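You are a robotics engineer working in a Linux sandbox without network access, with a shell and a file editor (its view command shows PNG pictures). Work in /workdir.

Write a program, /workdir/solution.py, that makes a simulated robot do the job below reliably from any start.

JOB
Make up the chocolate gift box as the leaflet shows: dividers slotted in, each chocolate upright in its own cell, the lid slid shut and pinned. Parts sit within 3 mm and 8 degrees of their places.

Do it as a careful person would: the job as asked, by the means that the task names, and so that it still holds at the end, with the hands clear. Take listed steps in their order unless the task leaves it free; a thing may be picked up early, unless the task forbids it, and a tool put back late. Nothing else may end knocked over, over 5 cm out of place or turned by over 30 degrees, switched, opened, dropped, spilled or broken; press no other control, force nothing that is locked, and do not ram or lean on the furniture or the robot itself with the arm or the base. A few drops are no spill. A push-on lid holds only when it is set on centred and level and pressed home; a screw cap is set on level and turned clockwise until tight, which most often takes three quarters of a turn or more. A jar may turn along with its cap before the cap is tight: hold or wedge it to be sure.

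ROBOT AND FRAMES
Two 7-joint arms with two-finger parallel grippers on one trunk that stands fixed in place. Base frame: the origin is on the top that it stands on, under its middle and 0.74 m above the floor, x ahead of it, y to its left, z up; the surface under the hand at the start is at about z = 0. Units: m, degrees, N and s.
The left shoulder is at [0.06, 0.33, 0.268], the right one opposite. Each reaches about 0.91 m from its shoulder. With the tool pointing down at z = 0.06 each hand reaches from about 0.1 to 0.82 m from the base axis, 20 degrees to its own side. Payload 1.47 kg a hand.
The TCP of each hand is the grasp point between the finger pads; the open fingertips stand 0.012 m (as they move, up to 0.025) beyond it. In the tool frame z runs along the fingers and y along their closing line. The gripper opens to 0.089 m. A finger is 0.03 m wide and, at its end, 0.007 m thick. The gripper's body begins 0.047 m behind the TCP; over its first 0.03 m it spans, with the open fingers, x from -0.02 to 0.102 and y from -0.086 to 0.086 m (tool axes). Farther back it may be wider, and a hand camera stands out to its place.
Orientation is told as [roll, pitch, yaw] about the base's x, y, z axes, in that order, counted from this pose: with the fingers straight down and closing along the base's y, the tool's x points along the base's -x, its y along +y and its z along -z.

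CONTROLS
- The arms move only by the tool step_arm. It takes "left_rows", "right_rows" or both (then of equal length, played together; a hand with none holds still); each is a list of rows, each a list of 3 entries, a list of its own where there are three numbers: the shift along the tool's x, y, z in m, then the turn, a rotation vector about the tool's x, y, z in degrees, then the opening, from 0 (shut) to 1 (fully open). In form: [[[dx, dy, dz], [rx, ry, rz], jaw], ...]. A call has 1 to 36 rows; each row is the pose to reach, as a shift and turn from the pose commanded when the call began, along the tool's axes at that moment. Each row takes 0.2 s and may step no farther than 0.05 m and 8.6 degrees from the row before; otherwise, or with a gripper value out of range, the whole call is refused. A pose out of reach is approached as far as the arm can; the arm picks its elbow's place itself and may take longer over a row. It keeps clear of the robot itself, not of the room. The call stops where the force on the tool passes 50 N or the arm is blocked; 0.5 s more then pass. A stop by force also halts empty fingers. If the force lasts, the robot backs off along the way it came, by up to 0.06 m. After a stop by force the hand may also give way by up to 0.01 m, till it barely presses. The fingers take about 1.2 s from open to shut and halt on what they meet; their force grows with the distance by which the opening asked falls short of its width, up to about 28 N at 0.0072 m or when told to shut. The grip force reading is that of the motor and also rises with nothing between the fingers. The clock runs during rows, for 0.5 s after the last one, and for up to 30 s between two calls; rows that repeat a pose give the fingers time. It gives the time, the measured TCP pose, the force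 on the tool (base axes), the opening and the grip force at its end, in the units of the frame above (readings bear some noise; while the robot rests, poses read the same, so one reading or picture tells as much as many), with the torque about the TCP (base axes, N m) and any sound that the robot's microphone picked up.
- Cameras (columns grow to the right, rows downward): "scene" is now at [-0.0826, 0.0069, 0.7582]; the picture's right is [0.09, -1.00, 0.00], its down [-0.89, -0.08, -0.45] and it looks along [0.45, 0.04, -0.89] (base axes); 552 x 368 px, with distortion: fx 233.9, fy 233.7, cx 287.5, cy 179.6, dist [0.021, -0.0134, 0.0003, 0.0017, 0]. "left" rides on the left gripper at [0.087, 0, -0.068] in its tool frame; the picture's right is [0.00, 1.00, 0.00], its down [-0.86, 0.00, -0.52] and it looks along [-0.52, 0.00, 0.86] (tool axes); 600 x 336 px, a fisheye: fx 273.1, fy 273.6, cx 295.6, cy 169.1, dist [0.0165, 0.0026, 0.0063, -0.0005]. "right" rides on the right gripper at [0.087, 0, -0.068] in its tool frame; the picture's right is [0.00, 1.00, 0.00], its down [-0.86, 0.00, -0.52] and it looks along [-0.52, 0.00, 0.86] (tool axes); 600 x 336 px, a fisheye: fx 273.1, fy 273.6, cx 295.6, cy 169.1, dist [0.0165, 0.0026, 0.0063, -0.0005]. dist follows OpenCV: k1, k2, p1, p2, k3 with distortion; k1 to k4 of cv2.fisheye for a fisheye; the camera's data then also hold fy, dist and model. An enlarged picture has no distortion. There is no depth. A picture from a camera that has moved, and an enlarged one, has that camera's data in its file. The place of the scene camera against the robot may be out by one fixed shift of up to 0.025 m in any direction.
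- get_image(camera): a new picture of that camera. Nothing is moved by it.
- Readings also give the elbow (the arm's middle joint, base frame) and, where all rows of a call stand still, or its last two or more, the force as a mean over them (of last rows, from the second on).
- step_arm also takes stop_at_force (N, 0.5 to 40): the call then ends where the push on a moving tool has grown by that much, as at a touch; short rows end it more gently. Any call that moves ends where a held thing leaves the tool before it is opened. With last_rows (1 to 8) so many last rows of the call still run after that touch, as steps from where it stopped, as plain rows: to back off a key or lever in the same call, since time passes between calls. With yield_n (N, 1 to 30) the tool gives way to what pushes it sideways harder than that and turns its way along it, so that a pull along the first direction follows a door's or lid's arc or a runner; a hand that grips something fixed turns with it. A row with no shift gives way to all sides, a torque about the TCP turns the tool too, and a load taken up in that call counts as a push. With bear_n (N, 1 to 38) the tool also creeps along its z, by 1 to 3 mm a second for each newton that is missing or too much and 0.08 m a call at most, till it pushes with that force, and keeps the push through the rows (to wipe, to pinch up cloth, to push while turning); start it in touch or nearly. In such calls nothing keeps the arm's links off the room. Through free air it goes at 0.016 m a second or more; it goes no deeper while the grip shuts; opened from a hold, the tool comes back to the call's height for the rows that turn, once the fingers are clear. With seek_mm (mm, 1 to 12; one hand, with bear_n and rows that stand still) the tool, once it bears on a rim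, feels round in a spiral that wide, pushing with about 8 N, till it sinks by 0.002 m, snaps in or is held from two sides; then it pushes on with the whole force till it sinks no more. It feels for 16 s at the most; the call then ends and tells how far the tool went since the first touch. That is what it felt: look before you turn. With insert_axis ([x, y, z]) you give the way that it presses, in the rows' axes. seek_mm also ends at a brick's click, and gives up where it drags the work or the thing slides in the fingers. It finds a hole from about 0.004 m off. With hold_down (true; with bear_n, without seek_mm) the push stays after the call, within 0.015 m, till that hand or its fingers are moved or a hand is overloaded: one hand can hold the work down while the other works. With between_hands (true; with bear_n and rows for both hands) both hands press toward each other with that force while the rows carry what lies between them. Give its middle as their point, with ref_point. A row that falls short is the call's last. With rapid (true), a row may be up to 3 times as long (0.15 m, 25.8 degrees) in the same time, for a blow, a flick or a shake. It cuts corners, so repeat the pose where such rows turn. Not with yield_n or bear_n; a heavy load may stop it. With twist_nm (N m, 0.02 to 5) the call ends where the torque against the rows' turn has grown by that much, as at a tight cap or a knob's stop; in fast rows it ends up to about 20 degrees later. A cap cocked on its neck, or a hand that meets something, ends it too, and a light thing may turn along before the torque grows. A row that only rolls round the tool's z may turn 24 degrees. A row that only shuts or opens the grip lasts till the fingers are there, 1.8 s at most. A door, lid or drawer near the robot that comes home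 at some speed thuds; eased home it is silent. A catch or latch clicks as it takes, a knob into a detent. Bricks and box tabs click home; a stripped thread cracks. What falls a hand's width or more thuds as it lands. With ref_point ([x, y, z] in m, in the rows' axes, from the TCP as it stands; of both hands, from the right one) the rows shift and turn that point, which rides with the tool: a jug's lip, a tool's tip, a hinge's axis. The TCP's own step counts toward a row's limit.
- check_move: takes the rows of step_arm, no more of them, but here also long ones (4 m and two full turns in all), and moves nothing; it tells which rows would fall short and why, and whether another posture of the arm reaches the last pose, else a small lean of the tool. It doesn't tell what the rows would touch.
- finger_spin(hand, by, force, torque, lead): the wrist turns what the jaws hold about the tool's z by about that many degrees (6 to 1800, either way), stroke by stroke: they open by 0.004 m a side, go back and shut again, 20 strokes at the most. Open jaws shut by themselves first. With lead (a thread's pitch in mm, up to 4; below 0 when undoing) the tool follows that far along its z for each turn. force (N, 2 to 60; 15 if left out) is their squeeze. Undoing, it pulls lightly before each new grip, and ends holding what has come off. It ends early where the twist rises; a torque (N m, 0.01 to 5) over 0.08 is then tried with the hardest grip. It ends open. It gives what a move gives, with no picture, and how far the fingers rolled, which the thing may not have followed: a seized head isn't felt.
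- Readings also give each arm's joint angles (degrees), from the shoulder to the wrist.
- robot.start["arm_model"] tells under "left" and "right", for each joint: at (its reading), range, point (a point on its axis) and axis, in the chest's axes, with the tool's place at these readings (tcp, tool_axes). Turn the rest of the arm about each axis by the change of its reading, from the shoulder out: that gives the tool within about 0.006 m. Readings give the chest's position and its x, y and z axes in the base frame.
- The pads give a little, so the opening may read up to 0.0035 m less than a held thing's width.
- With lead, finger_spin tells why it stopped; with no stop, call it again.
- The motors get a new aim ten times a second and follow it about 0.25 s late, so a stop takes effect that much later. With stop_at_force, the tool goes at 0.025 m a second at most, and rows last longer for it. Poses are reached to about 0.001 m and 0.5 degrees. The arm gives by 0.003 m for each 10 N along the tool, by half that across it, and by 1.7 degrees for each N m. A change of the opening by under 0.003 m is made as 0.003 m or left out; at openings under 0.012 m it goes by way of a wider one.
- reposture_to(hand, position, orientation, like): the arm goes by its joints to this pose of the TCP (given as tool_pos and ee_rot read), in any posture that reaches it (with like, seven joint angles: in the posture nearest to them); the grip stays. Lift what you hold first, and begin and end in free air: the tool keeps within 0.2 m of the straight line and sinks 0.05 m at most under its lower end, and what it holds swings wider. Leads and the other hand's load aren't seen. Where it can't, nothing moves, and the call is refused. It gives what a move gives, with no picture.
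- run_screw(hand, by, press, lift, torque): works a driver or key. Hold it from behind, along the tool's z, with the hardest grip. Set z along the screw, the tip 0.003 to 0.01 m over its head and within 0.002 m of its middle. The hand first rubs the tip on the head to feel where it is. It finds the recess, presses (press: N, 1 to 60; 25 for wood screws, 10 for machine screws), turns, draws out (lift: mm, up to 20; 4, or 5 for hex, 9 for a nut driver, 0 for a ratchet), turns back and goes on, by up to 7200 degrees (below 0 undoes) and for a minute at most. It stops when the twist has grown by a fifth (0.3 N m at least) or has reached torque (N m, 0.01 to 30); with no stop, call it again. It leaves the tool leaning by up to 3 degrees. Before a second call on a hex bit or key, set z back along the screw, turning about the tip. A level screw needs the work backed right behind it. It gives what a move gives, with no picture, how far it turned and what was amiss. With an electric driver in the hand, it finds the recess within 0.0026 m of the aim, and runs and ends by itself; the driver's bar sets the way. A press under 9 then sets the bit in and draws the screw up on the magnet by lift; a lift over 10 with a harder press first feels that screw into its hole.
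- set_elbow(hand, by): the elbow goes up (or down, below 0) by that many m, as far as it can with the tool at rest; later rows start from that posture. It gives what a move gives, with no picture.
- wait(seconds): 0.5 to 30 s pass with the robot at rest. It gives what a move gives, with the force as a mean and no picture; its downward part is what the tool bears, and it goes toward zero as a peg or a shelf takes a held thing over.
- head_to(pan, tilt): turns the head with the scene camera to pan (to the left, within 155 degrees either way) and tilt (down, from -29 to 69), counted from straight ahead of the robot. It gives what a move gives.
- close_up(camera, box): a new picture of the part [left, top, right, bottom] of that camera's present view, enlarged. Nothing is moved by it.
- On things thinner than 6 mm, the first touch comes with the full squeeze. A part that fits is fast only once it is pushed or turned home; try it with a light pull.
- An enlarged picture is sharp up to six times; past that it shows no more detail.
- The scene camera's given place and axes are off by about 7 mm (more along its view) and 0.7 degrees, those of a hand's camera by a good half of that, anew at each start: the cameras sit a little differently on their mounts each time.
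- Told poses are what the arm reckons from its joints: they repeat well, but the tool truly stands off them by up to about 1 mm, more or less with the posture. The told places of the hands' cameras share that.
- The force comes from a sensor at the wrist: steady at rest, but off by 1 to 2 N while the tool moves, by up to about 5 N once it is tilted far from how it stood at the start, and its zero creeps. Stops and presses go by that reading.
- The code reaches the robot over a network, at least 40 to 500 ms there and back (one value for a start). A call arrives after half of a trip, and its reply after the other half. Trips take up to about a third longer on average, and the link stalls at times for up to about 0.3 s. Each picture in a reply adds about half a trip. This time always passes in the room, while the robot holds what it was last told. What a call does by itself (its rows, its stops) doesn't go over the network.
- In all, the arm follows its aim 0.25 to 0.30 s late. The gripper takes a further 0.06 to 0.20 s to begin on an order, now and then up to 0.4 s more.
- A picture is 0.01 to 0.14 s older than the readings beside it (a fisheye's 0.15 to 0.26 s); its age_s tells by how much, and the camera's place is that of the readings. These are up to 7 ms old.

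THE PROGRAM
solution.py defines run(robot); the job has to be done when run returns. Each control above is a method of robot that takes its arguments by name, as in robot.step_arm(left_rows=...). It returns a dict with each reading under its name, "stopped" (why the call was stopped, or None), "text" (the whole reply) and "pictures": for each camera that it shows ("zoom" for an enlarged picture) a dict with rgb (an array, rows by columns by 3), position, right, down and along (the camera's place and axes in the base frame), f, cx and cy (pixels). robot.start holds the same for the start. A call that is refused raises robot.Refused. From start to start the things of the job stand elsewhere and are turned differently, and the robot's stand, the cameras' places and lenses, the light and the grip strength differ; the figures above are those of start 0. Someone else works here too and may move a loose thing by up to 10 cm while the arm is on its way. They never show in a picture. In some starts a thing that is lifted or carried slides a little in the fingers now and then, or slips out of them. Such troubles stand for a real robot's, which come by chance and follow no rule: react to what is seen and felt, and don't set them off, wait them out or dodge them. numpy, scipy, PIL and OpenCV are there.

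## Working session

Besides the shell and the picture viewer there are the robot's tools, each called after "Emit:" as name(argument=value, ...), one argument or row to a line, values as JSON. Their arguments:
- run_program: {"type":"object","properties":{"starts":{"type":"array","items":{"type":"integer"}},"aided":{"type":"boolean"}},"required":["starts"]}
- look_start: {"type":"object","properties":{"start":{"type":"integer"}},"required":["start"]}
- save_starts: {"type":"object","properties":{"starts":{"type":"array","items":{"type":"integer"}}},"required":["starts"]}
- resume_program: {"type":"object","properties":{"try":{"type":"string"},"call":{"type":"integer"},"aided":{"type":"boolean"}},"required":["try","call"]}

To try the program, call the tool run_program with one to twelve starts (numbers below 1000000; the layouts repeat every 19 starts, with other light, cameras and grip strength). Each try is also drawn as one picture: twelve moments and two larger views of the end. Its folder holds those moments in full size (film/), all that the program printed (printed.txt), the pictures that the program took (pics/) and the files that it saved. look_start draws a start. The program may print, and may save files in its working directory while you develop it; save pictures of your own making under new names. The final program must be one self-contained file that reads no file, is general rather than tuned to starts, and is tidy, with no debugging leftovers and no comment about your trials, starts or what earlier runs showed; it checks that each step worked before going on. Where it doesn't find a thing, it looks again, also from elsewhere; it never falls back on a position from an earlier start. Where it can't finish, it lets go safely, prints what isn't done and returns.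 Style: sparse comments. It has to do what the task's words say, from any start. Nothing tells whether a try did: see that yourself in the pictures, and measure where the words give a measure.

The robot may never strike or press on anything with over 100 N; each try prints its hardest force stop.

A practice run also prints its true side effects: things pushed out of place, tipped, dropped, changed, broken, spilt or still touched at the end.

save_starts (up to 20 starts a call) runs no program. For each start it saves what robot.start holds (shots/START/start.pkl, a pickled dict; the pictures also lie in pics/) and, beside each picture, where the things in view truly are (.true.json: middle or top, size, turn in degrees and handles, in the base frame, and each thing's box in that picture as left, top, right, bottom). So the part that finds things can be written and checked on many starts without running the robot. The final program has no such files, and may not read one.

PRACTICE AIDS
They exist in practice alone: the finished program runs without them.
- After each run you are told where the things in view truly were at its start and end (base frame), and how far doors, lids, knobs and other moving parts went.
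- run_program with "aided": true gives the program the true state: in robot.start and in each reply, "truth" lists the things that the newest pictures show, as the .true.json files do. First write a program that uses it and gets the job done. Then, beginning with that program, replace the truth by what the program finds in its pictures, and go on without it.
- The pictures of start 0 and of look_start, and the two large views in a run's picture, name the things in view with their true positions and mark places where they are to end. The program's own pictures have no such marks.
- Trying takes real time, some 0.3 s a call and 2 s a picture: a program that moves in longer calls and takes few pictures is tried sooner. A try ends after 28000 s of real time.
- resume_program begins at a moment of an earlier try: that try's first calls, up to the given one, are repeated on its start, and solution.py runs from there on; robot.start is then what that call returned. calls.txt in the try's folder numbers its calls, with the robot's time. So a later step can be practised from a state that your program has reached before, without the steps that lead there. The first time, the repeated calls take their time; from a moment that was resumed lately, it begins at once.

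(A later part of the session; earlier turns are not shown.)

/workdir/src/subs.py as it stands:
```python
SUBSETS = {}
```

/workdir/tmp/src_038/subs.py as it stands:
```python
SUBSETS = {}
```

```bash
cd /workdir && sed -n 286,318p src/70_job.py; cat src/40_plan.py src/80_run.py
```

```text
        poses, costs = self.cell_poses(place, hand.load.T, hand.opening)
        goal = poses[self.reach(hand, self.box.T @ poses, costs, HOVER)]
        hand.rest()
        self.sight_load(hand, [hand.picture(np.array([0, 0.05, 1]), 33)], (2 * MM, 2 * MM, 0.7 * MM, 2, 2, 0.01))
        # It is aimed a hair toward the box's middle, where it is easier to get at.
        miss = (0.99 * place - goal @ hand.load.T)[:3, 3] * (1, 1, 0) + MISPLACE()
        goals = np.array([shifted(goal, share * miss) for share in np.linspace(1, 0, 6)])
        goal = goals[np.minimum(wall_clearance(goals, hand.opening + 2 * MM), 0.3 * MM).argmax()]
        note("  miss", miss * 1e3, "clear", wall_clearance(goal[None], hand.opening + 2 * MM) * 1e3)
        left = self.lower(hand, self.box.T @ goal, 0.035, 2)
        note("  left", round(left * 1e3, 1), mm(inv(self.box.T @ place) @ hand.T @ hand.load.T)[:3])
        if left > 5 * MM:
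            raise Setback(f"the {kind.name} does not go into its cell")
        self.let_go(hand, 2 * MM)
        return hand

    def centre_chocolate(self, hand, thing, place):
        """Draws a chocolate by its top to the middle of its cell."""
        z = TIP_LEVEL - place[2, 3]
        grips = Grips(z * Z, 2 * np.interp(z, thing.shape.z, thing.shape.r), range(0, 360, 15), (0,), range(-10, 11, 2))
        miss = (inv(self.box.T) @ thing.T - place)[:3, 3] * (1, 1, 0)
        poses, gap = shifted(place, miss) @ grips.poses, grips.width + 3 * MM
        if wall_clearance(poses, gap).max() < MM:
            self.stroke(thing, -1.5 * self.box.T[:3, :3] @ miss)
            return
        costs = 2 * self.tightness(poses, gap, 2 * MM) + self.tightness(place @ grips.poses, gap, 2 * MM) + (grips.aside / 8) ** 2
        k = self.reach(hand, self.box.T @ poses, costs - 2 * abs(poses[:, :3, 1] @ unit(miss)), HOVER, gap)
        if self.lower(hand, self.box.T @ poses[k], 0.025, 2) < 3 * MM:
            hand.jaws(grips.width - 6 * MM, dwell=3)
            note("pinch", thing.kind.name, grips.aside[k], miss @ poses[k][:3, :3] * 1e3, round(grips.width, 4), hand.opening, hand.squeeze, hand.force)
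            hand.move(self.box.T @ place @ grips.poses[k], step=MM)
            note("  drawn", hand.opening, hand.squeeze, hand.force)
            hand.jaws(gap, dwell=3)
# ---------------------------------------------------------------- moving about

ALL_ROUND = unit([v for v in itertools.product((-1, 0, 1), (-1, 0, 1), (-1, 0)) if any(v)])
TUCKED = np.array([0, -35, 0, 132, 0, 83, 0.0])


class Room:
    """What is known to stand where, as a map of heights with a cell for each mm."""

    CORNER, CELLS = np.array([-0.6, -1.3]), (1700, 2600)

    def __init__(self, hands):
        bases = [pose(hand.chain.shoulder * (1, 1, 0)) for hand in hands]
        self.fixtures = [Thing(MAST, pose()), Thing(MAST_FOOT, pose(-0.01 * X))]
        self.fixtures += [Thing(kind, base) for base in bases for kind in (ARM_BASE, ARM_FOOT)]
        self.zones = [Thing(KEEP_OUT, base) for base in bases]
        self.things = []
        self.low, self.high = np.array([-0.06, -1.0]), np.array([0.95, 1.0])
        self.maps = {}

    def all(self, *kinds):
        return [thing for thing in self.things if thing.kind in kinds]

    def forget(self, things):
        gone = list(things)
        self.things = [thing for thing in self.things if thing not in gone]

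    def cells(self, points):
        return np.clip(np.round((points[..., :2] - self.CORNER) / MM), 0, np.subtract(self.CELLS, 1)).astype(np.int32)

    def heights(self, margin, without):
        things = [thing for thing in self.zones + self.fixtures + self.things if thing not in without]
        key = margin, self.low.tobytes(), self.high.tobytes(), *(thing.T.tobytes() for thing in things)
        if key not in self.maps:
            # Walls to the right of the table and behind it; what has not been seen may be tall.
            heights = np.full(self.CELLS, 0 if self.things else 270, np.int16)
            (_, right), (far, left) = self.cells(self.low + margin + 15 * MM), self.cells(self.high - margin - 15 * MM)
            heights[:, left + 50:] = 270
            heights[:, :right] = heights[far:] = 2000
            hulls = [apply(thing.T, hull) for thing in things for hull in thing.shape.hulls]
            for hull in sorted(hulls, key=lambda hull: hull[:, 2].max()):
                outline, top = cv2.convexHull(self.cells(hull)[:, ::-1].copy()), round(hull[:, 2].max() / MM)
                cv2.polylines(cv2.fillConvexPoly(heights, outline, top), [outline], True, top, max(1, round(2 * margin / MM)))
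            self.maps = dict([*self.maps.items()][-7:] + [(key, heights)])
        return self.maps[key]

    def headroom(self, points, margin=0.0, without=()):
        """How far each point is above whatever stands within margin of it."""
        cells = self.cells(points)
        return points[..., 2] - self.heights(margin, without)[cells[..., 0], cells[..., 1]] * MM


def carried(poses, points):
    """The points of the tool's frame at each of the tool poses."""
    return points @ poses[:, :3, :3].transpose(0, 2, 1) + poses[:, None, :3, 3]


def raised(poses, by):
    """Tool poses moved upward in the plane between the fingers."""
    poses = np.array(poses)
    across = poses[..., :3, 1]
    poses[..., :3, 3] += by * unit(Z - across[..., 2:] * across)
    return poses


class Mover:
    """Moves one arm at a time, clear of the room and of the other arm."""

    def __init__(self, robot):
        self.robot = robot
        self.hands = self.right, self.left = Hand(robot, "right"), Hand(robot, "left")
        self.room = Room(self.hands)
        # Tool poses that the fingers did not get down to.
        self.snags = []

    def other(self, hand):
        return self.left if hand is self.right else self.right

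    def hands_for(self, point):
        """Both hands, first the one that works more easily at this point."""
        def effort(hand):
            past_mast = norm(np.linspace(hand.chain.shoulder, point)[:, :2]).min() < min(0.13, norm(point[:2]) - 0.01)
            return abs(norm((point - hand.chain.shoulder)[:2]) - 0.35) + 0.15 * past_mast

        return sorted(self.hands, key=effort)

    def hand_clear(self, poses, gap, margin=12 * MM, above=12 * MM, without=()):
        fingers, body = hand_points(round(gap, 3))
        clear = self.room.headroom(carried(poses, fingers), margin, without).min(1) > above
        clear[clear] = self.room.headroom(carried(poses[clear], body), max(margin, 6 * MM), without).min(1) > max(above, 5 * MM)
        return clear

    def arm_clear(self, hand, q, other_q, margin=15 * MM):
        T, balls = hand.chain.balls(q)
        skin = balls[:, LOWER_ARM, None] + (BALL_RADII[LOWER_ARM, None, None] + margin) * ALL_ROUND
        clear = self.room.headroom(skin).min((1, 2)) > 0
        others = self.other(hand).chain.balls(other_q)[1]
        for a, b, theirs in ((WHOLE_ARM, WHOLE_ARM, others), (WRIST_AND_HAND, UPPER_ARM, balls), (CAMERA, FOREARM, balls)):
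            gaps = norm(balls[:, a, None] - theirs[:, None, b]) - BALL_RADII[a, None] - BALL_RADII[b]
            clear &= gaps.min((1, 2)) > margin + 20 * MM * (theirs is others)
        return clear

    def postures(self, hand, poses, other_q=None):
        """For each tool pose a posture with the arm clear, or NaN."""
        other_q = self.parking(self.other(hand)) if other_q is None else other_q
        postures = np.full((len(poses), 7), np.nan)
        for swivel in (0, 30, -30, 60, -60):
            todo = np.flatnonzero(np.isnan(postures[:, 0]))
            if len(todo):
                q, good = hand.chain.posture(poses[todo], swivel)
                good &= (hand.chain.slack(q) > 8) & (abs(q[:, 5]) > 12) & (q[:, 3] > 52) & (q[:, 0] + q[:, 2] > -100)
                good &= self.arm_clear(hand, q, other_q)
                postures[todo[good]] = q[good]
        return postures

    def parking(self, hand):
        """The folded posture that is turned farthest out of the way."""
        q = np.tile(TUCKED, (10, 1))
        q[:, 0] = np.arange(-80, 20, 10)
        balls = hand.chain.balls(q)[1][:, LOWER_ARM.start:]
        clearance = (balls[..., 1] - BALL_RADII[LOWER_ARM.start:]).min(1) - self.room.low[1]
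        return q[np.minimum(clearance, 0.055).argmax()]

    def way_clear(self, hand, a, b):
        count = max(2, math.ceil(abs(b - a).max() / 2.5))
        q = a + np.linspace(0, 1, count + 1)[1:-1, None] * (b - a)
        T = hand.chain.forward(q)[0]
        clear = self.arm_clear(hand, q, self.other(hand).q, 7 * MM)
        clear[:3] = True
        start, end = hand.chain.forward([a, b])[0][:, :3, 3]
        clear &= norm(T[:, None, :3, 3] - np.linspace(start, end)).min(1) < 0.17
        clear &= T[:, 2, 3] > min(start[2], end[2]) - 0.04
        clear &= self.hand_clear(T, hand.gap, 6 * MM, 8 * MM)
        if hand.load:
            clear &= self.room.headroom(carried(T @ hand.load.T, hand.load.shape.points), 6 * MM).min(1) > 8 * MM
        return clear.all()

    def route(self, hand, q, refused):
        """Postures by way of which the arm gets to q, or None."""
        def stages(q):
            lifted, reached = hand.chain.solve([shifted(hand.chain.tool_at(q), up * Z) for up in (0.06, 0.16)], q)
            tucked = np.r_[q[0] + q[2], TUCKED[1:6], q[6]]
            return [*lifted[reached & (hand.chain.slack(lifted) > 3)], tucked]

        back = hand.trail[-2:-4:-1] if refused else []
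        out, into = stages(hand.q), stages(q)[::-1]
        stops = [stop for stop in (*back, *out, (out[-1] + into[0]) / 2, *into) if all(norm(stop - other) > 2 for other in refused)]
        stops = [hand.q, *stops, q]
        clear = functools.cache(lambda i, j: self.way_clear(hand, stops[i], stops[j]))
        for count in range(6):
            for via in itertools.combinations(range(1, len(stops) - 1), count):
                if all(clear(i, j) for i, j in itertools.pairwise((0, *via, len(stops) - 1))):
                    return [stops[k] for k in via] + [q]
        return None

    def follow(self, hand, goal, q):
        """Takes the hand through free air to the goal; tells whether it got there."""
        refused = []
        while len(refused) < 5 and (route := self.route(hand, q, refused)):
            try:
                for stop in route:
                    hand.swing(goal if stop is q else hand.chain.tool_at(stop), stop)
                    hand.trail.append(stop)
                return norm(offset(goal, hand.T)[:3]) < 5 * MM
            except self.robot.Refused:
                if stop is q:
                    break
                refused.append(stop)
        return False

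    def park(self, hand):
        q = self.parking(hand)
        if abs(hand.q - q)[[1, 3, 5]].max() > 8 or abs((hand.q - q)[[0, 2]].sum()) > 8:
            q[6] = np.clip(hand.q[6], -150, 150)
            # An arm that finds no way out goes back the way it came.
            for back in hand.trail[-2:-5:-1]:
                if self.route(hand, q, []):
                    break
                note("BACK OUT", hand.side, hand.q)
                hand.swing(hand.chain.tool_at(back), back)
            self.follow(hand, hand.chain.tool_at(q), q)

    def way_out(self, poses, gap, least):
        """How far the hand has to rise from each pose to be in free air; infinite if that is too far."""
        rises = np.full(len(poses), np.inf)
        for rise in least * np.array([1, 1.8, 2.6]):
            todo = np.flatnonzero(np.isinf(rises))
            rises[todo[self.hand_clear(raised(poses[todo], rise), gap, 7 * MM, 9 * MM)]] = rise
        return rises

    def reach(self, hand, poses, costs=0.0, above=0.0, gap=None):
        """Takes the hand to the cheapest and nearest of the poses, or that far above it; returns its number."""
        poses, costs, gap = np.array(poses), costs + np.zeros(len(poses)), hand.gap if gap is None else gap
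        for snag in self.snags:
            costs += 4 * np.exp(-(norm(poses[:, :3, 3] - snag[:3, 3]) / 0.015) ** 2) * (poses[:, :3, 1] @ snag[:3, 1]) ** 8
        order = np.argsort(costs, kind="stable")[:np.isfinite(costs).sum()]
        other, failed = self.other(hand), []
        for batch in np.split(order, range(200, len(order), 200)):
            rises = self.way_out(poses[batch], gap, above)
            batch, rises = batch[np.isfinite(rises)], rises[np.isfinite(rises)]
            postures = self.postures(hand, poses[batch], other.q if other.load else None)
            efforts = costs[batch] + 50 * rises + (abs(postures - hand.q) * (1, 1, 1, 1, 1, 1, 0.5)).max(1) / 90 + abs(postures[:, 2]) / 60
            for k in np.argsort(efforts)[:np.isfinite(efforts).sum()]:
                if len(failed) > 15 or any(abs(postures[k] - other).max() < 12 for other in failed):
                    continue
                goal = poses[batch[k]]
                q, reached = hand.chain.solve(raised(goal, rises[k]), postures[k])
                if reached[0] and hand.chain.slack(q[0]) > 4:
                    if not other.load:
                        self.park(other)
                    if gap != hand.gap:
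                        hand.jaws(gap)
                    if self.follow(hand, raised(goal, rises[k]), q[0]) and (not above or hand.can_reach(goal)):
                        if rises[k] > above:
                            hand.move(raised(goal, above), step=0.005, stop_at_force=3)
                        return batch[k]
                    failed.append(postures[k])
        raise NoWay(f"the {hand.side} hand finds no free way")

    def look(self, hand, target, radius, distance, slants=(0,), cost=lambda eye, side: 0):
        """A picture of all within radius of the target, at one of the slants from the vertical."""
        poses, costs = [], []
        for (rank, slant), side, extra in itertools.product(enumerate(slants), range(0, 360, 15), (0, 0.05)):
            poses.append(hand.chain.looking_at(target, distance + extra, side, slant))
            costs.append(rank + 20 * extra + cost((poses[-1] @ hand.chain.camera)[:3, 3], side))
        self.reach(hand, poses, np.array(costs), gap=FULL_OPENING)
        hand.rest()
        return hand.picture_of(target, radius)
def run(robot):
    job = Job(robot)
    try:
        job.work()
    finally:
        job.withdraw()
    if job.lacking():
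        print("The job is not done. Not in place:", ", ".join(kind.name for kind in job.lacking()))
    else:
        print("The gift box is made up.")
```

```bash
cd /workdir && cat src/50_find.py src/17_things.py
```

```text
# ---------------------------------------------------------------- finding things

ON_TABLE = (0.01, 0.01, 0.7 * MM, 0.2, 0.2, 3)
ANYHOW = (0.01, 0.01, 0.01, 0.5, 0.5, 3)


def kind_at(views, middle):
    """Which chocolate, if not the pin, the pictures show at a place."""
    ball = middle + 14 * MM * DIRECTIONS[::10]
    near = [view for view in views if view.sees(ball).mean() > 0.8] or views

    def share(colours):
        return max(view.shows(colours, ball).mean() for view in near)

    signs = {MOSS: share("green"), TOADSTOOL: 2 * share("red"), ACORN: 50 * share("gold"),
             STUMP: share("bark cocoa brown wood"), SNOWDROP: 0.15}
    kind = max(signs, key=signs.get)
    return PIN if kind is TOADSTOOL and share("red") < 0.35 else kind


def table_extent(views, room):
    mosaic = Mosaic(views, 0, room.low, room.high, 5 * MM)
    table = np.float32(coloured(mosaic.tones, "table"))
    _, labels, stats, _ = cv2.connectedComponentsWithStats(np.uint8(cv2.blur(table, (7, 7)) > 0.5))
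    large = 1 + np.flatnonzero(stats[1:, cv2.CC_STAT_AREA] > 0.15 * stats[1:, cv2.CC_STAT_AREA].max())
    return np.percentile(mosaic.points[np.isin(labels, large), :2], (0.2, 99.8), axis=0)


class Finder(Mover):
    """Finds the things with the hands' cameras."""

    def __init__(self, robot):
        super().__init__(robot)
        self.box, self.views, self.surveys = None, [], 0

    def overview(self, hand, x, y):
        poses = []
        for dx, turn in itertools.product((0, 0.04, -0.04, 0.08), (0, 20, -20, 180)):
            poses.append(hand.chain.looking_at((x + dx, y, 0), 0.46, turn - 90 * hand.chain.sense, 0))
        self.reach(hand, poses, 2.0 * np.arange(len(poses)), gap=FULL_OPENING)
        hand.rest()
        return hand.picture(np.array([0, -0.13, 1]), 37)

    def find_table(self):
        """Finds the table's edges and colour, each arm keeping to its own side."""
        views = []
        for hand in self.hands:
            hand.move(shifted(hand.aim, max(0.0, 0.34 - hand.aim[2, 3]) * Z))
        for hand in self.hands:
            goal = pose(hand.chain.shoulder + (0.34, 0, 0.09), tool_axes(180, 15))
            if not self.follow(hand, goal, hand.chain.posture(goal)[0][0]):
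                raise Setback("the arms cannot get to look at the table")
            hand.rest()
            hand.table_tint = table_tint([hand.picture(Z, 35)])
            views.append(hand.picture(np.array([0, -0.2, 1]), 55))
        (_, self.room.low[1]), self.room.high = table_extent(views, self.room)

    def spot(self, views, kind, yaws=(0,), near=None, without=(), z=0.0):
        """The thing of this kind, standing at height z, that the pictures show best, and how well it matches."""
        low, high = (self.room.low, self.room.high) if near is None else (near[:2] - 0.25, near[:2] + 0.25)
        T, _ = Mosaic(views, z + kind.z, low, high, 4 * MM, without).best_match(kind.patches, yaws)
        size = norm(kind.shape.points[:, :2]).max() + 0.03
        mosaic = Mosaic(views, z + kind.z, T[:2, 3] - size, T[:2, 3] + size, size / 130, without)
        T, score = mosaic.best_match(kind.patches, heading(T[:3, 0]) + np.arange(-3, 4) if len(yaws) > 1 else yaws)
        return Thing(kind, shifted(T, z * Z)), score

    def box_in(self, view, spread=ON_TABLE, heights=(0,)):
        """The box's pose from one picture taken from above."""
        box, score = best_of(self.spot([view], BOX, range(0, 180, 5), self.box.middle, z=z) for z in heights)
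        fits = [fit_edges([view], BOX.shape, box.T @ flat_pose(0, 0, turn, z), spread)
                for turn in (0, 90, 180, 270) for z in (-spread[2] / 2, 0, spread[2] / 2)]
        T, share = max(fits, key=lambda fit: fit[1] + 0.04 * view.hand.calibrated * fit[0][:3, 0] @ self.box.T[:3, 0])
        note("box_in", round(score, 2), np.reshape([f[1] for f in fits], (4, -1)).max(1))
        if score < 0.4 or share < 0.5:
            raise Setback("the box is not where it was")
        return T

    def calibrate(self, hand):
        """Finds the errors of the hand's camera mount and joints, from pictures of the box from all sides."""
        doubt = np.r_[[4 * MM] * 3, [0.3] * 3, [0.15] * 7, 0.02, 0.02, 5]
        noise = np.array([0.15 * MM, 0.15 * MM, 0.25 * MM, 0.06, 0.06, 0.04])
        sightings = []

        def adopt(x):
            mount, hand.offsets, box = np.split(x * doubt, (6, 13))
            hand.mount = nudged(np.eye(4), mount)
            return flat_pose(*self.box.T[:2, 3] + box[:2], heading(self.box.T[:3, 0]) + box[2])

        def misses(x):
            box = adopt(x)
            return np.concatenate([x, *(offset(box, view.locate() @ seen) / noise for view, seen in sightings)])

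        for radius, distance, slants in ((0.135, 0.3, (0, 12)), (0.11, 0.22, (38, 28))):
            sides = []
            for _ in range(3):
                view = self.look(hand, self.box.middle, radius, distance, slants,
                                 lambda _, side: sum(max(0, 110 - abs(wrap(side - other))) for other in sides) / 10)
                sides.append(heading(hand.T[:3, 0]))
                if len(sightings) < 3:
                    self.box.T = self.box_in(view, ANYHOW, np.arange(-0.024, 0.025, 0.006))
                T, _ = fit_edges([view], BOX.shape, fit_edges([view], BOX.shape, self.box.T, ANYHOW)[0], ANYHOW, 1.5 * MM)
                sightings.append((view, inv(view.T) @ T))
            fit = least_squares(misses, np.zeros(16), method="lm")
            note("cal worst %.1f" % abs(fit.fun).max())
            if abs(fit.fun).max() > 6:
                adopt(np.zeros(16))
                raise Setback(f"the {hand.side} camera's pictures of the box disagree")
            self.box.T = adopt(fit.x)
        hand.rest()
        hand.aim, hand.calibrated = hand.T, True
        note("cal", hand.side, mm(hand.mount), hand.offsets, mm(self.box.T)[[0, 1, 5]])

    def survey(self):
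        """Looks over the whole table, each time from other places."""
        room = self.room
        dx, dy = ((0, 0), (0.06, 0.06), (-0.05, -0.05))[self.surveys % 3]
        self.surveys += 1
        ys = np.linspace(room.low[1] + 0.25, room.high[1] - 0.25, 4) + dy
        x = np.clip(room.high[0] - 0.44, 0.24, 0.32) + dx
        self.views = [self.overview(hand, x, y) for hand, part in zip(self.hands, (ys[:2], ys[:1:-1])) for y in part]
        self.take_stock()

    def take_stock(self):
        """Notes what the survey's pictures show."""
        room, views, things = self.room, self.views, []
        for view in views:
            view.locate()
        searches = {BOX: range(0, 180, 5), LEAFLET: range(-60, 61, 3), RACK: range(0, 180, 5), LID: range(0, 360, 4),
                    SLAB: range(0, 90, 5), HOLDER: (0,)}
        for kind, yaws in searches.items():
            thing, score = self.spot(views, kind, yaws, without=[t for t in things if t.kind is not LID])
            note(kind.name, round(score, 2), mm(thing.T)[[0, 1, 5]])
            if kind is BOX and self.box and norm(thing.middle - self.box.middle) < 0.025:
                things.append(self.box)
            elif score > 0.45 * sum(patch[3] for patch in kind.patches):
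                things.append(thing)
            elif kind is BOX:
                raise Setback("the box is nowhere to be seen")
        things += [Thing(RACK_FULL, t.T) for t in things if t.kind is RACK]
        gaudy = [t for t in things if t.kind in (BOX, LEAFLET)] + room.fixtures
        wooden = [t for t in things if t.kind in (RACK_FULL, HOLDER)] + [Thing(BAR, t.T) for t in things if t.kind is LID]
        shiny = [t for t in things if t.kind in (LID, SLAB)]
        low = np.array([table_extent(views, room)[0, 0], room.low[1]])
        for colours, least, border, without in (("green red gold", 0.2, 0.01, gaudy),
                                                (f"gold cream {STUMP.colours}", 0.42, 0.03, gaudy + wooden),
                                                ("pale cream", 0.5, 0.05, gaudy + wooden + shiny)):
            mosaic = Mosaic(views, 16 * MM, low + (border, 0.01), room.high - 0.02, 2 * MM, without)
            for _ in range(12):
                for thing in things:
                    mosaic.erase(thing.T[:3, 3], (thing.kind in SMALL) * 20 * MM)
                T, score = mosaic.best_match([patch(colours, (-11, 11), (-11, 11), 14)])
                if score < least:
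                    break
                middle = T[:3, 3] + 16 * MM * Z
                things.append(Thing(kind_at(views, middle), pose(middle)))
                note(things[-1].kind.name, round(score, 2), mm(T)[[0, 1]])
        if self.box and self.box.T[:3, 0] @ things[0].T[:3, 0] < 0:
            things[0].T = things[0].T @ flat_pose(0, 0, 180)
        room.things, self.box = things, things[0]

    def screens(self, thing):
        return screens_of(other for other in self.room.things + self.room.fixtures if other is not thing)

    def with_either_hand(self, thing, action):
        for hand in self.hands_for(thing.middle):
            with contextlib.suppress(NoWay):
                return action(hand)
        raise NoWay(f"neither hand can get at the {thing.kind.name}")

    def look_down_on(self, thing, radius):
        return self.with_either_hand(thing, lambda hand: self.look(hand, thing.middle, radius, 0.28, (0, 10, 20, 35)))

    def find_box(self, hand):
        self.box.T = self.box_in(self.look(hand, self.box.middle, 0.135, 0.3, (0, 12)))

    def inspect(self, hand, thing, slants=(55, 45, 30, 15)):
        """Finds the pose of a chocolate or the pin from close pictures, taken from different sides."""
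        middle, views, outlines = thing.T[:3, 3], [], []
        steps = np.arange(0.02, 0.15, 0.008)[:, None]

        def cost(eye, side):
            sight = unit(eye - middle)
            hidden = self.room.headroom(middle - 0.01 * Z + steps * sight, 12 * MM, [thing]).min() < 0
            behind = np.maximum(middle + 0.029 * Z - steps[:5] * sight, (-9, -9, 0.013))
            cluttered = self.room.headroom(behind, 12 * MM, [thing]).min() < 0
            return 6 * hidden + 2 * cluttered + sum(max(0, 55 - angle_between(sight, view.eye - middle)) / 3 for view in views)

        while len(views) < 4:
            views.append(self.look(hand, middle, 0.05, 0.21, slants, cost))
            outlines.append(outline_near(views[-1], thing.kind, middle))
            if len(views) > 1:
                T, share, lead = fit_round(views, outlines, thing.kind, middle, self.screens(thing))
                note("inspect", thing.kind.name, mm(T)[:3], "tilt %.0f share %.2f lead %.2f" % (angle_between(T[:3, 2], Z), share, lead))
                if share > 0.55 and lead > 0.12 * (3.9 - len(views)):
                    thing.T = pose(T[:3, 3]) if angle_between(T[:3, 2], Z) < 7 and thing.kind is not PIN else level(T)
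                    return
        raise Setback(f"the pictures of the {thing.kind.name} disagree")
# ---------------------------------------------------------------- the things

# Hue, saturation and lightness, once the table has been made its usual blue.
COLOURS = {
    "table": ((-180, -90), (0.06, 9), (-9, 9)),
    "glass": ((-150, -131), (0.06, 9), (-9, 9)),
    "pale": ((-180, 180), (0, 0.075), (-0.45, 9)),
    "cream": ((35, 110), (0.065, 0.2), (-0.4, 9)),
    "red": ((-25, 14), (0.3, 9), (-9, 9)),
    "bark": ((-90, 60), (0.03, 0.35), (-9, -0.6)),
    "cocoa": ((-30, 25), (0.035, 0.3), (-9, 9)),
    "brown": ((14, 45), (0.12, 0.7), (-9, -0.1)),
    "wood": ((28, 57), (0.2, 0.75), (-9, 9)),
    "tan": ((55, 88), (0.16, 0.5), (-9, 9)),
    "gold": ((63, 90), (0.5, 9), (-9, 9)),
    "green": ((90, 135), (0.22, 9), (-9, 9)),
}


class Kind:
    """A kind of thing. Its looks from above, at height z, are patches of colour that stand out from their rims."""

    def __init__(self, name, shape, z, *patches):
        self.name, self.shape, self.z, self.patches = name, shape, z * MM, patches
        self.colours = patches[0][0] if patches else None


class Thing:
    def __init__(self, kind, T):
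        self.kind, self.shape, self.T = kind, kind.shape, T

    @property
    def middle(self):
        return apply(self.T, (self.shape.points.min(0) + self.shape.points.max(0)) / 2)

    @property
    def tilt(self):
        return angle_between(self.T[:3, 2], Z)


def patch(colours, xs, ys, rim=0, weight=1.0, band=999):
    return colours, block(xs, ys, (0, 0))[:, :2], rim * MM, weight, band * MM


# A chocolate's origin is this far above its foot, the pin's is in its head.
WAIST = 12 * MM


def chocolate(name, colours, *profile):
    return Kind(name, Lathe(*(np.array(profile) - (WAIST / MM, 0))), 16, patch(colours, (-12, 12), (-12, 12), 14))


def plain(name, colours, x, y, z):
    return Kind(name, Solid([block((-x, x), (-y, y), (0, z))]), z, patch(colours, (-x, x), (-y, y), 10))


# The box's x points to the side where the lid goes in, its y to the back row.
FLOOR, LEDGE, PIN_X = 5.1 * MM, 36.9 * MM, 74.3 * MM
BOX = Kind("box", box_shape(), 44, patch("wood", (-80, 80), (-75.5, 75.5), 10, band=7))
BAR = Kind("lid's bar", Solid([block((68.75, 79.85), (-70.8, 70.8), (3, 18))]), 15)
LID = Kind("lid", Solid([*BAR.shape.blocks, block((-75.5, 79.85), (-71, 71), (0, 3))]), 15,
           patch("wood", (68.75, 79.85), (-71, 71), 8), patch("glass", (-75, 65), (-71, 71), 20, 0.3))
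LONG = Kind("long divider", Board(71.95, 23.5, 1), 3, patch("tan", (-72, 72), (-10, 10), 6))
SHORT = Kind("short divider", Board(67.45, 22, -1), 3, patch("tan", (-67.5, 67.5), (-10, 10), 6))
PIN = Kind("pin", Lathe((-41, 0.6), (-36.8, 2.35), (-12.7, 2.35), (-12.7, 4.9), (-6.7, 4.9), (-6.7, 8.8), (1.2, 9),
                        (4.6, 7.6), (6.8, 5.2)), 12, patch("red", (-7, 7), (-7, 7), 7))
TOADSTOOL = chocolate("toadstool", "red", (0, 13.5), (1, 14), (13.4, 13.9), (19.1, 12.7), (24.7, 8.8), (27, 2.8))
MOSS = chocolate("moss", "green", (0, 10.2), (4.9, 13.8), (15.3, 14.1), (21.9, 11.6), (26, 4.5))
SNOWDROP = chocolate("snowdrop", "cream", (0, 14.1), (12.1, 14.1), (20.2, 9), (28, 1))
ACORN = chocolate("acorn", "gold brown bark", (0, 9.8), (3.5, 14.1), (12.2, 14.5), (20.4, 11.5), (25.8, 6.6), (29, 1.1))
STUMP = chocolate("stump", "bark cocoa brown wood tan", (0, 14.6), (23.5, 12.9), (24, 12.4))
DIVIDERS = LONG, SHORT
SMALL = PIN, TOADSTOOL, MOSS, SNOWDROP, ACORN, STUMP
RACK = plain("rack", "tan", 45, 81, 15.6)
RACK_FULL = plain("rack with dividers", "tan", 76, 81, 29)
SLAB = plain("slab", "pale", 85, 85, 12)
HOLDER = Kind("pin holder", Lathe((0, 24), (34, 24)), 32, patch("tan", (-20, 20), (-20, 20), 14))
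LEAFLET = Kind("leaflet", Solid([block((0.62 * z, 195), (-212 - z / 25, 212 + z / 25), (z, z + 10)) for z in range(0, 270, 10)], 1.0), 0,
               patch("pale cream", (0, 20), (-210, 210)), patch("table", (-20, 0), (-210, 210)),
               patch("table", (5, 150), (-205, 205), weight=-2),
               patch("table", (0, 20), (215, 240), weight=0.4), patch("table", (0, 20), (-215, -240), weight=0.4))
MAST = Kind("mast", Solid([block((-60, 81), (-30, 30), (62, 112)), block((-120, 25), (-25, 25), (0, 900))], 1.0), 0)
MAST_FOOT = Kind("mast foot", Lathe((0, 56), (62, 56)), 0)
ARM_BASE = Kind("arm base", Lathe((0, 57), (340, 57)), 0)
ARM_FOOT = Kind("arm foot", Lathe((0, 64), (12, 64)), 0)
KEEP_OUT = Kind("zone round an arm's base", Lathe((0, 80), (200, 80)), 0)

# How far above its foot the fingertips hold a chocolate.
HOLDS = {TOADSTOOL: 7 * MM, MOSS: 9.5 * MM, SNOWDROP: 8.5 * MM, ACORN: 6.5 * MM, STUMP: 12 * MM}
DIVIDER_Z = FLOOR + 9.8 * MM
ROWS = {1: (TOADSTOOL, STUMP, SNOWDROP), 0: (SNOWDROP, ACORN, MOSS), -1: (MOSS, TOADSTOOL, STUMP)}
# The leaflet's steps: each part, and its place in the box's frame.
STEPS = [(LONG, flat_pose(0, y, 0, DIVIDER_Z)) for y in (0.022, -0.022)]
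STEPS += [(SHORT, flat_pose(x, 0, 90, DIVIDER_Z)) for x in (-0.0235, 0.0235)]
STEPS += [(ROWS[j][i + 1], pose((0.047 * i, 0.044 * j, FLOOR + WAIST))) for j in ROWS for i in (-1, 1, 0)]
STEPS += [(LID, pose((0, 0, LEDGE))), (PIN, pose((PIN_X, 0, LEDGE + 30.7 * MM)))]
```

```bash
cd /workdir && cat src/15_shapes.py | sed -n 1,150p; cat src/e12.py; cat subs.py; cat sb.sh lg.sh
```

```text
# ---------------------------------------------------------------- shapes

def blocked(points, eye, blocks):
    """Which of the points are hidden from the eye by one of the blocks."""
    sight = (eye - points)[:, None]
    sight = np.where(abs(sight) < 1e-9, 1e-9, sight)
    a = (blocks[:, 0] + 0.15 * MM - points[:, None]) / sight
    b = (blocks[:, 1] - 0.15 * MM - points[:, None]) / sight
    enter, leave = np.minimum(a, b).max(2), np.maximum(a, b).min(2)
    return ((leave > np.maximum(enter, 0)) & (enter < 1)).any(1)


class Solid:
    """A shape made of blocks, with points and directions along its edges."""

    def __init__(self, blocks, spacing=2.5 * MM):
        self.blocks = np.array(blocks)
        self.hulls = [np.array(list(itertools.product(*part.T))) for part in self.blocks]
        points, directions = [], []
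        for part, hull in zip(self.blocks, self.hulls):
            for along, u, v in ((X, Y, Z), (Y, Z, X), (Z, X, Y)):
                length = (part[1] - part[0]) @ along
                count = max(3, round(length / np.sum(spacing * along)))
                run = np.outer((np.arange(count) + 0.5) / count * length, along)
                edge = (hull[hull @ along == part[0] @ along][:, None] + run).reshape(-1, 3)
                around = edge[:, None, None] + 0.05 * MM * np.array([u + v, u - v, v - u, -u - v])[:, None]
                filled = ((around > self.blocks[:, 0]) & (around < self.blocks[:, 1])).all(3).any(2)
                points.append(edge[filled.sum(1) % 2 == 1])
                directions.append(np.tile(along, (len(points[-1]), 1)))
        self.points, self.directions = np.concatenate(points), np.concatenate(directions)

    def distance(self, points):
        return norm(points[..., None, :] - np.clip(points[..., None, :], *self.blocks.swapaxes(0, 1))).min(-1)

    def edges(self, eye):
        """Points and directions on the edges that the eye sees."""
        seen = ~blocked(self.points, eye, self.blocks)
        return self.points[seen], self.directions[seen]


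class Lathe:
    """A shape that is round about its z axis, from pairs of height and radius in mm."""

    def __init__(self, *profile):
        self.z, self.r = np.array(profile).T * MM
        circle = rot(np.arange(0, 360, 12)[:, None] * Z) @ X
        self.rings = self.r[:, None, None] * circle + self.z[:, None, None] * Z
        self.points = self.rings.reshape(-1, 3)
        self.hulls = np.split(self.points, len(circle) * (1 + np.flatnonzero(np.diff(self.z) == 0)))
        self.blocks = np.array([(hull.min(0), hull.max(0)) for hull in self.hulls]) * (0.85, 0.85, 1)
        self.radius = self.r.max()

    def extent(self, cosine):
        """How far the shape reaches in directions at this cosine to its axis."""
        cosine = np.clip(cosine, -1, 1)[..., None]
        return (self.z * cosine + self.r * np.sqrt(1 - cosine ** 2)).max(-1)

    def distance(self, points):
        cosines = np.cos(np.radians(np.arange(0, 181, 10)))
        reach = points[..., 2:] * cosines + norm(points[..., None, :2]) * np.sqrt(1 - cosines ** 2)
        return (reach - self.extent(cosines)).max(-1)

    def edges(self, eye):
        """Points and directions on the outline, and on the rim of a flat end that faces the eye."""
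        camera = inv(pose(eye, upright_along(-eye)))

        def flat(points):
            local = apply(camera, points)
            return np.float32(local[:, :2] / local[:, 2:] * norm(eye) / MM)

        outlines = [hull[cv2.convexHull(flat(hull), returnPoints=False)[:, 0]] for hull in self.hulls]
        rims = [self.rings[k] for k, sign in ((0, -1), (-1, 1)) if self.r[k] > 8 * MM and sign * unit(eye - self.z[k] * Z)[2] > 0.2]
        points, directions = [], []
        for loop in outlines + rims:
            sides = np.roll(loop, -1, 0) - loop
            run = np.r_[0, np.cumsum(norm(flat(loop + sides) - flat(loop)))]
            part, k = np.modf(np.interp(np.arange(0, run[-1] - 0.1, 1.2), run, np.arange(len(run))))
            k = k.astype(int)
            along = loop[k] + part[:, None] * sides[k]
            covers = [flat(other) for other in outlines if other is not loop and len(outlines) > 1]
            free = [all(cv2.pointPolygonTest(cover, p, False) < 0 for cover in covers) for p in flat(along)]
            points.append(along[free])
            directions.append(unit(sides[k][free]))
        return np.concatenate(points), np.concatenate(directions)


def box_shape():
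    blocks = [block((-80, 80), (-75.5, 75.5), (0, 5.1)),
              block((-80, -73.2), (-75.5, 75.5), (41.6, 45.8)), block((-80, -76.5), (-75.5, 75.5), (36.9, 41.6))]
    for s in (-1, 1):
        blocks += [block((-80, 80), (s * 68.05, s * 75.5), (5.1, 36.9)),
                   block((s * 72.5, s * 80), (-68.05, 68.05), (5.1, 36.9)),
                   block((-76.5, 68), (s * 71.2, s * 75.5), (36.9, 41.6)),
                   block((68, 80), (s * 72.3, s * 75.5), (36.9, 41.6)),
                   block((-73.2, 68), (s * 68.65, s * 75.5), (41.6, 45.8))]
        blocks += [block(xs, (s * 64.55, s * 68.05), (5.1, 36.9)) for xs in ((-72.5, -25.5), (-21.5, 21.5), (25.5, 72.5))]
        blocks += [block((s * 69.05, s * 72.5), ys, (5.1, 36.9)) for ys in ((-64.55, -24), (-20, 20), (24, 64.55))]
    return Solid(blocks)


class Board(Solid):
    """A divider with chamfered corners; its two notches open upward (up = 1) or downward (-1)."""

    def __init__(self, half, notch, up):
        self.half, self.notches_on_top = half * MM, [notch * MM] * (up > 0)
        top = 9.85
        spans = ((-half, -notch - 2.1), (2.1 - notch, notch - 2.1), (notch + 2.1, half))
        super().__init__([block((-half, half), (-1.5, 1.5), (0, -up * top))] + [block(xs, (-1.5, 1.5), (0, up * top)) for xs in spans])
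        end = [(half - 1, -top), (half, 1 - top), (half, top - 1), (half - 1, top), (notch + 3.1, top), (notch + 2.1, top - 1),
               (notch + 2.1, -0.6), (notch - 2.1, -0.6), (notch - 2.1, top - 1), (notch - 3.1, top)]
        corners = np.array([(s * x, 0, up * z) for s in (1, -1) for x, z in end[::s]])[::up] * MM
        sides = np.roll(corners, -1, 0) - corners
        faces = np.cross(Y, unit(sides))
        marks = []
        for corner, side, face, face_before in zip(corners, sides, faces, np.roll(faces, 1, 0)):
            marks += [(corner + y * Y, Y, face, face_before) for y in np.linspace(-0.8, 0.8, 5) * MM]
            marks += [(corner + run * unit(side) + s * 1.5 * MM * Y, unit(side), face, s * Y)
                      for s in (-1, 1) for run in np.arange(2 * MM, norm(side), 4 * MM)]
        self.marks = np.array(marks).swapaxes(0, 1)

    def edges(self, eye):
        points, directions, *faces = self.marks
        seen = (np.array(faces) * unit(eye - points)).sum(2).max(0) > 0
        seen &= ~blocked(points + 1.5 * MM * unit(eye - points), eye, self.blocks)
        return points[seen], directions[seen]


def fingertip(gap):
    """How far the fingertips stand beyond the TCP at this opening."""
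    return math.sqrt(0.055 ** 2 - (gap / 2 - 0.0089) ** 2) - 0.03


def hand_blocks(gap):
    tip, g = fingertip(gap) / MM, gap / MM
    blocks = [block((-24, 24), (-46, 46), (-44, -77)), block((-34, 34), (-46, 46), (-77, -150)),
              block((-50, -30), (-18, 18), (-75, -110)), block((72, 103), (-14, 14), (-57, -92))]
    for s in (-1, 1):
        blocks += [block((-15, 15), (s * g / 2, s * (g / 2 + 7)), (tip, tip - 42)),
                   block((-9, 9), (s * (g / 2 + 7), s * (g / 2 + 14)), (tip - 7.5, tip - 42)),
                   block((-14, 14), (s * g / 2, s * (g / 2 + 30)), (tip - 42, tip - 56)),
                   block((-9, 9), (s * 20, s * (49 + 0.38 * g)), (tip - 56, -77))]
    return np.array(blocks)


@functools.cache
def hand_points(gap):
    """Points on the outside of the fingers, and of the rest of the hand."""
    blocks = hand_blocks(gap)
    slim = blocks[:, 1, 2] > 0
    return Solid(blocks[slim], 7 * MM).points, Solid(blocks[~slim], 20 * MM).points[::2]
import os, traceback
def drop(hand, goal, dist):
    path = between(hand.aim, goal, 0.035)
    k = int(dist / norm((path[1] - path[0])[:3, 3]))
    rows = hand.rows(path[:k + 3]); 
    for r in list(rows.values())[0][min(k, len(path) - 1):]: r[2] = 0.3
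    hand.load = None; hand.gap = 0.3 * FULL_OPENING
    hand.read(hand.robot.step_arm(**rows)); hand.aim = hand.T; hand.jaws(0.03); hand.rest(1.5)
    raise Setback('DROPPED')
def run(robot):
    rng = np.random.default_rng(int(robot.start['left_tool_pos'][0] * 1e4))
    STEPS[:] = STEPS[:4] + STEPS[13:]; Job.look_twice = lambda s: None
    job = Job(Spy(robot))
    def dropping(take):
        def f(s, *a):
            hand = take(s, *a); kind, place = s.to_do[0]
            if s.attempt: return hand
            if kind is LID: drop(hand, shifted(job.box.T @ place @ inv(hand.load.T), 0.03 * Z + job.box.T[:3, 0] * rng.uniform(0.13, 0.16) + X * rng.uniform(-.015, .015)), 1)
            goal = min(job.box.T @ turns_of(place, 180) @ inv(hand.load.T), key=lambda T: norm(offset(T, hand.T)[3:]))
            drop(hand, shifted(goal, 0.065 * Z), rng.choice([0, 0.04, 0.08, 0.12, 0.2, 0.3]))
        return f
    Job.take_divider = dropping(Job.take_divider); Job.take_lid = dropping(Job.take_lid)
    try: job.work()
    except Exception: note('CRASH', traceback.format_exc())
    note('end', 'NOT DONE' if job.to_do else 'done', len(job.done))
# subs.py start:steps ... -> src/subs.py (which steps to run on which start) and build
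import sys,pickle,os
d={round(pickle.load(open(f"shots/{a.split(':')[0]}/start.pkl",'rb'))['left_tool_pos'][0],4):eval('['+a.split(':')[1]+']') for a in sys.argv[1:]}
open('src/subs.py','w').write(f'SUBSETS = {d}\n'); os.system('./build.sh src/dbg0.py src/subs.py src/e9.py')
#!/bin/bash
# sb.sh 018 : setbacks of all starts of a run
for r in runs/$1_*; do echo "== ${r#runs/}"; ./lg.sh ${r#runs/} 'SETBACK|GAVE|CRASH|Error| end |TWICE' 110 | sed 's/SETBACK //' | uniq -c -f1 | sed -E 's/^ +1 //; s/^ +([0-9]+) /\1x /'; done
#!/bin/bash
# lg.sh run [pattern] : log without the survey lines
grep -vE "^ *[0-9]+ +[0-9]+ (box|leaflet|rack|lid|slab|pin holder|moss|toadstool|acorn|pin|snowdrop|stump) [0-9.]+ \[[^]]*\]$|box_in|slot " runs/$1/log.txt | grep -E "${2:-.}" | sed -E 's/^ *([0-9]+) +[0-9]+ /\1 /; s/  +/ /g' | cut -c1-${3:-170}
```

```bash
cd /workdir && ls runs | tail -5; ./lg.sh 038_start220 'STEP|Setback|FALLEN|approach|grasp|slot' 150 | head -70
```

```text
038_start233
038_start234
038_start235
038_start236
038_start237
0 STEP long divider [ 0. 22.] 
155 approach long divider right 0.0 0.0 0.0 1.3 cost -1.3
161 grasp long divider 0.003 0.0027 25.3 [ 0.5 -0.1 0. ]
164 STEP long divider [ 0. 22.] 
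293 FALLEN [ 167.55 -540.4 17.37] roll 91 share 0.88
305 approach long divider right 0.0 0.0 15.0 1.3 cost 4.1
314 grasp long divider 0.0197 0.0065 0.0 [ 0.4 -0.2 0.2]
315 STEP long divider [ 0. 22.] 
404 FALLEN [ 167.31 -540.28 17.44] roll -91 share 0.88
416 approach long divider right 180.0 0.0 15.0 1.3 cost 4.1
425 grasp long divider 0.0197 0.0071 0.1 [ 0.7 -0.1 0.3]
427 STEP long divider [ 0. 22.] 
506 approach long divider right 0.0 0.0 0.0 1.3 cost -1.3
510 STEP long divider [ 0. 22.] 
610 approach long divider right 0.0 0.0 0.0 1.3 cost -1.3
614 STEP long divider [ 0. 22.] 
692 approach long divider right 0.0 0.0 0.0 1.3 cost -1.3
696 STEP long divider [ 0. 22.] 
760 approach long divider right 0.0 0.0 0.0 1.3 cost -1.3
765 STEP long divider [ 0. 22.] 
875 approach long divider right 0.0 0.0 0.0 1.3 cost -1.3
```

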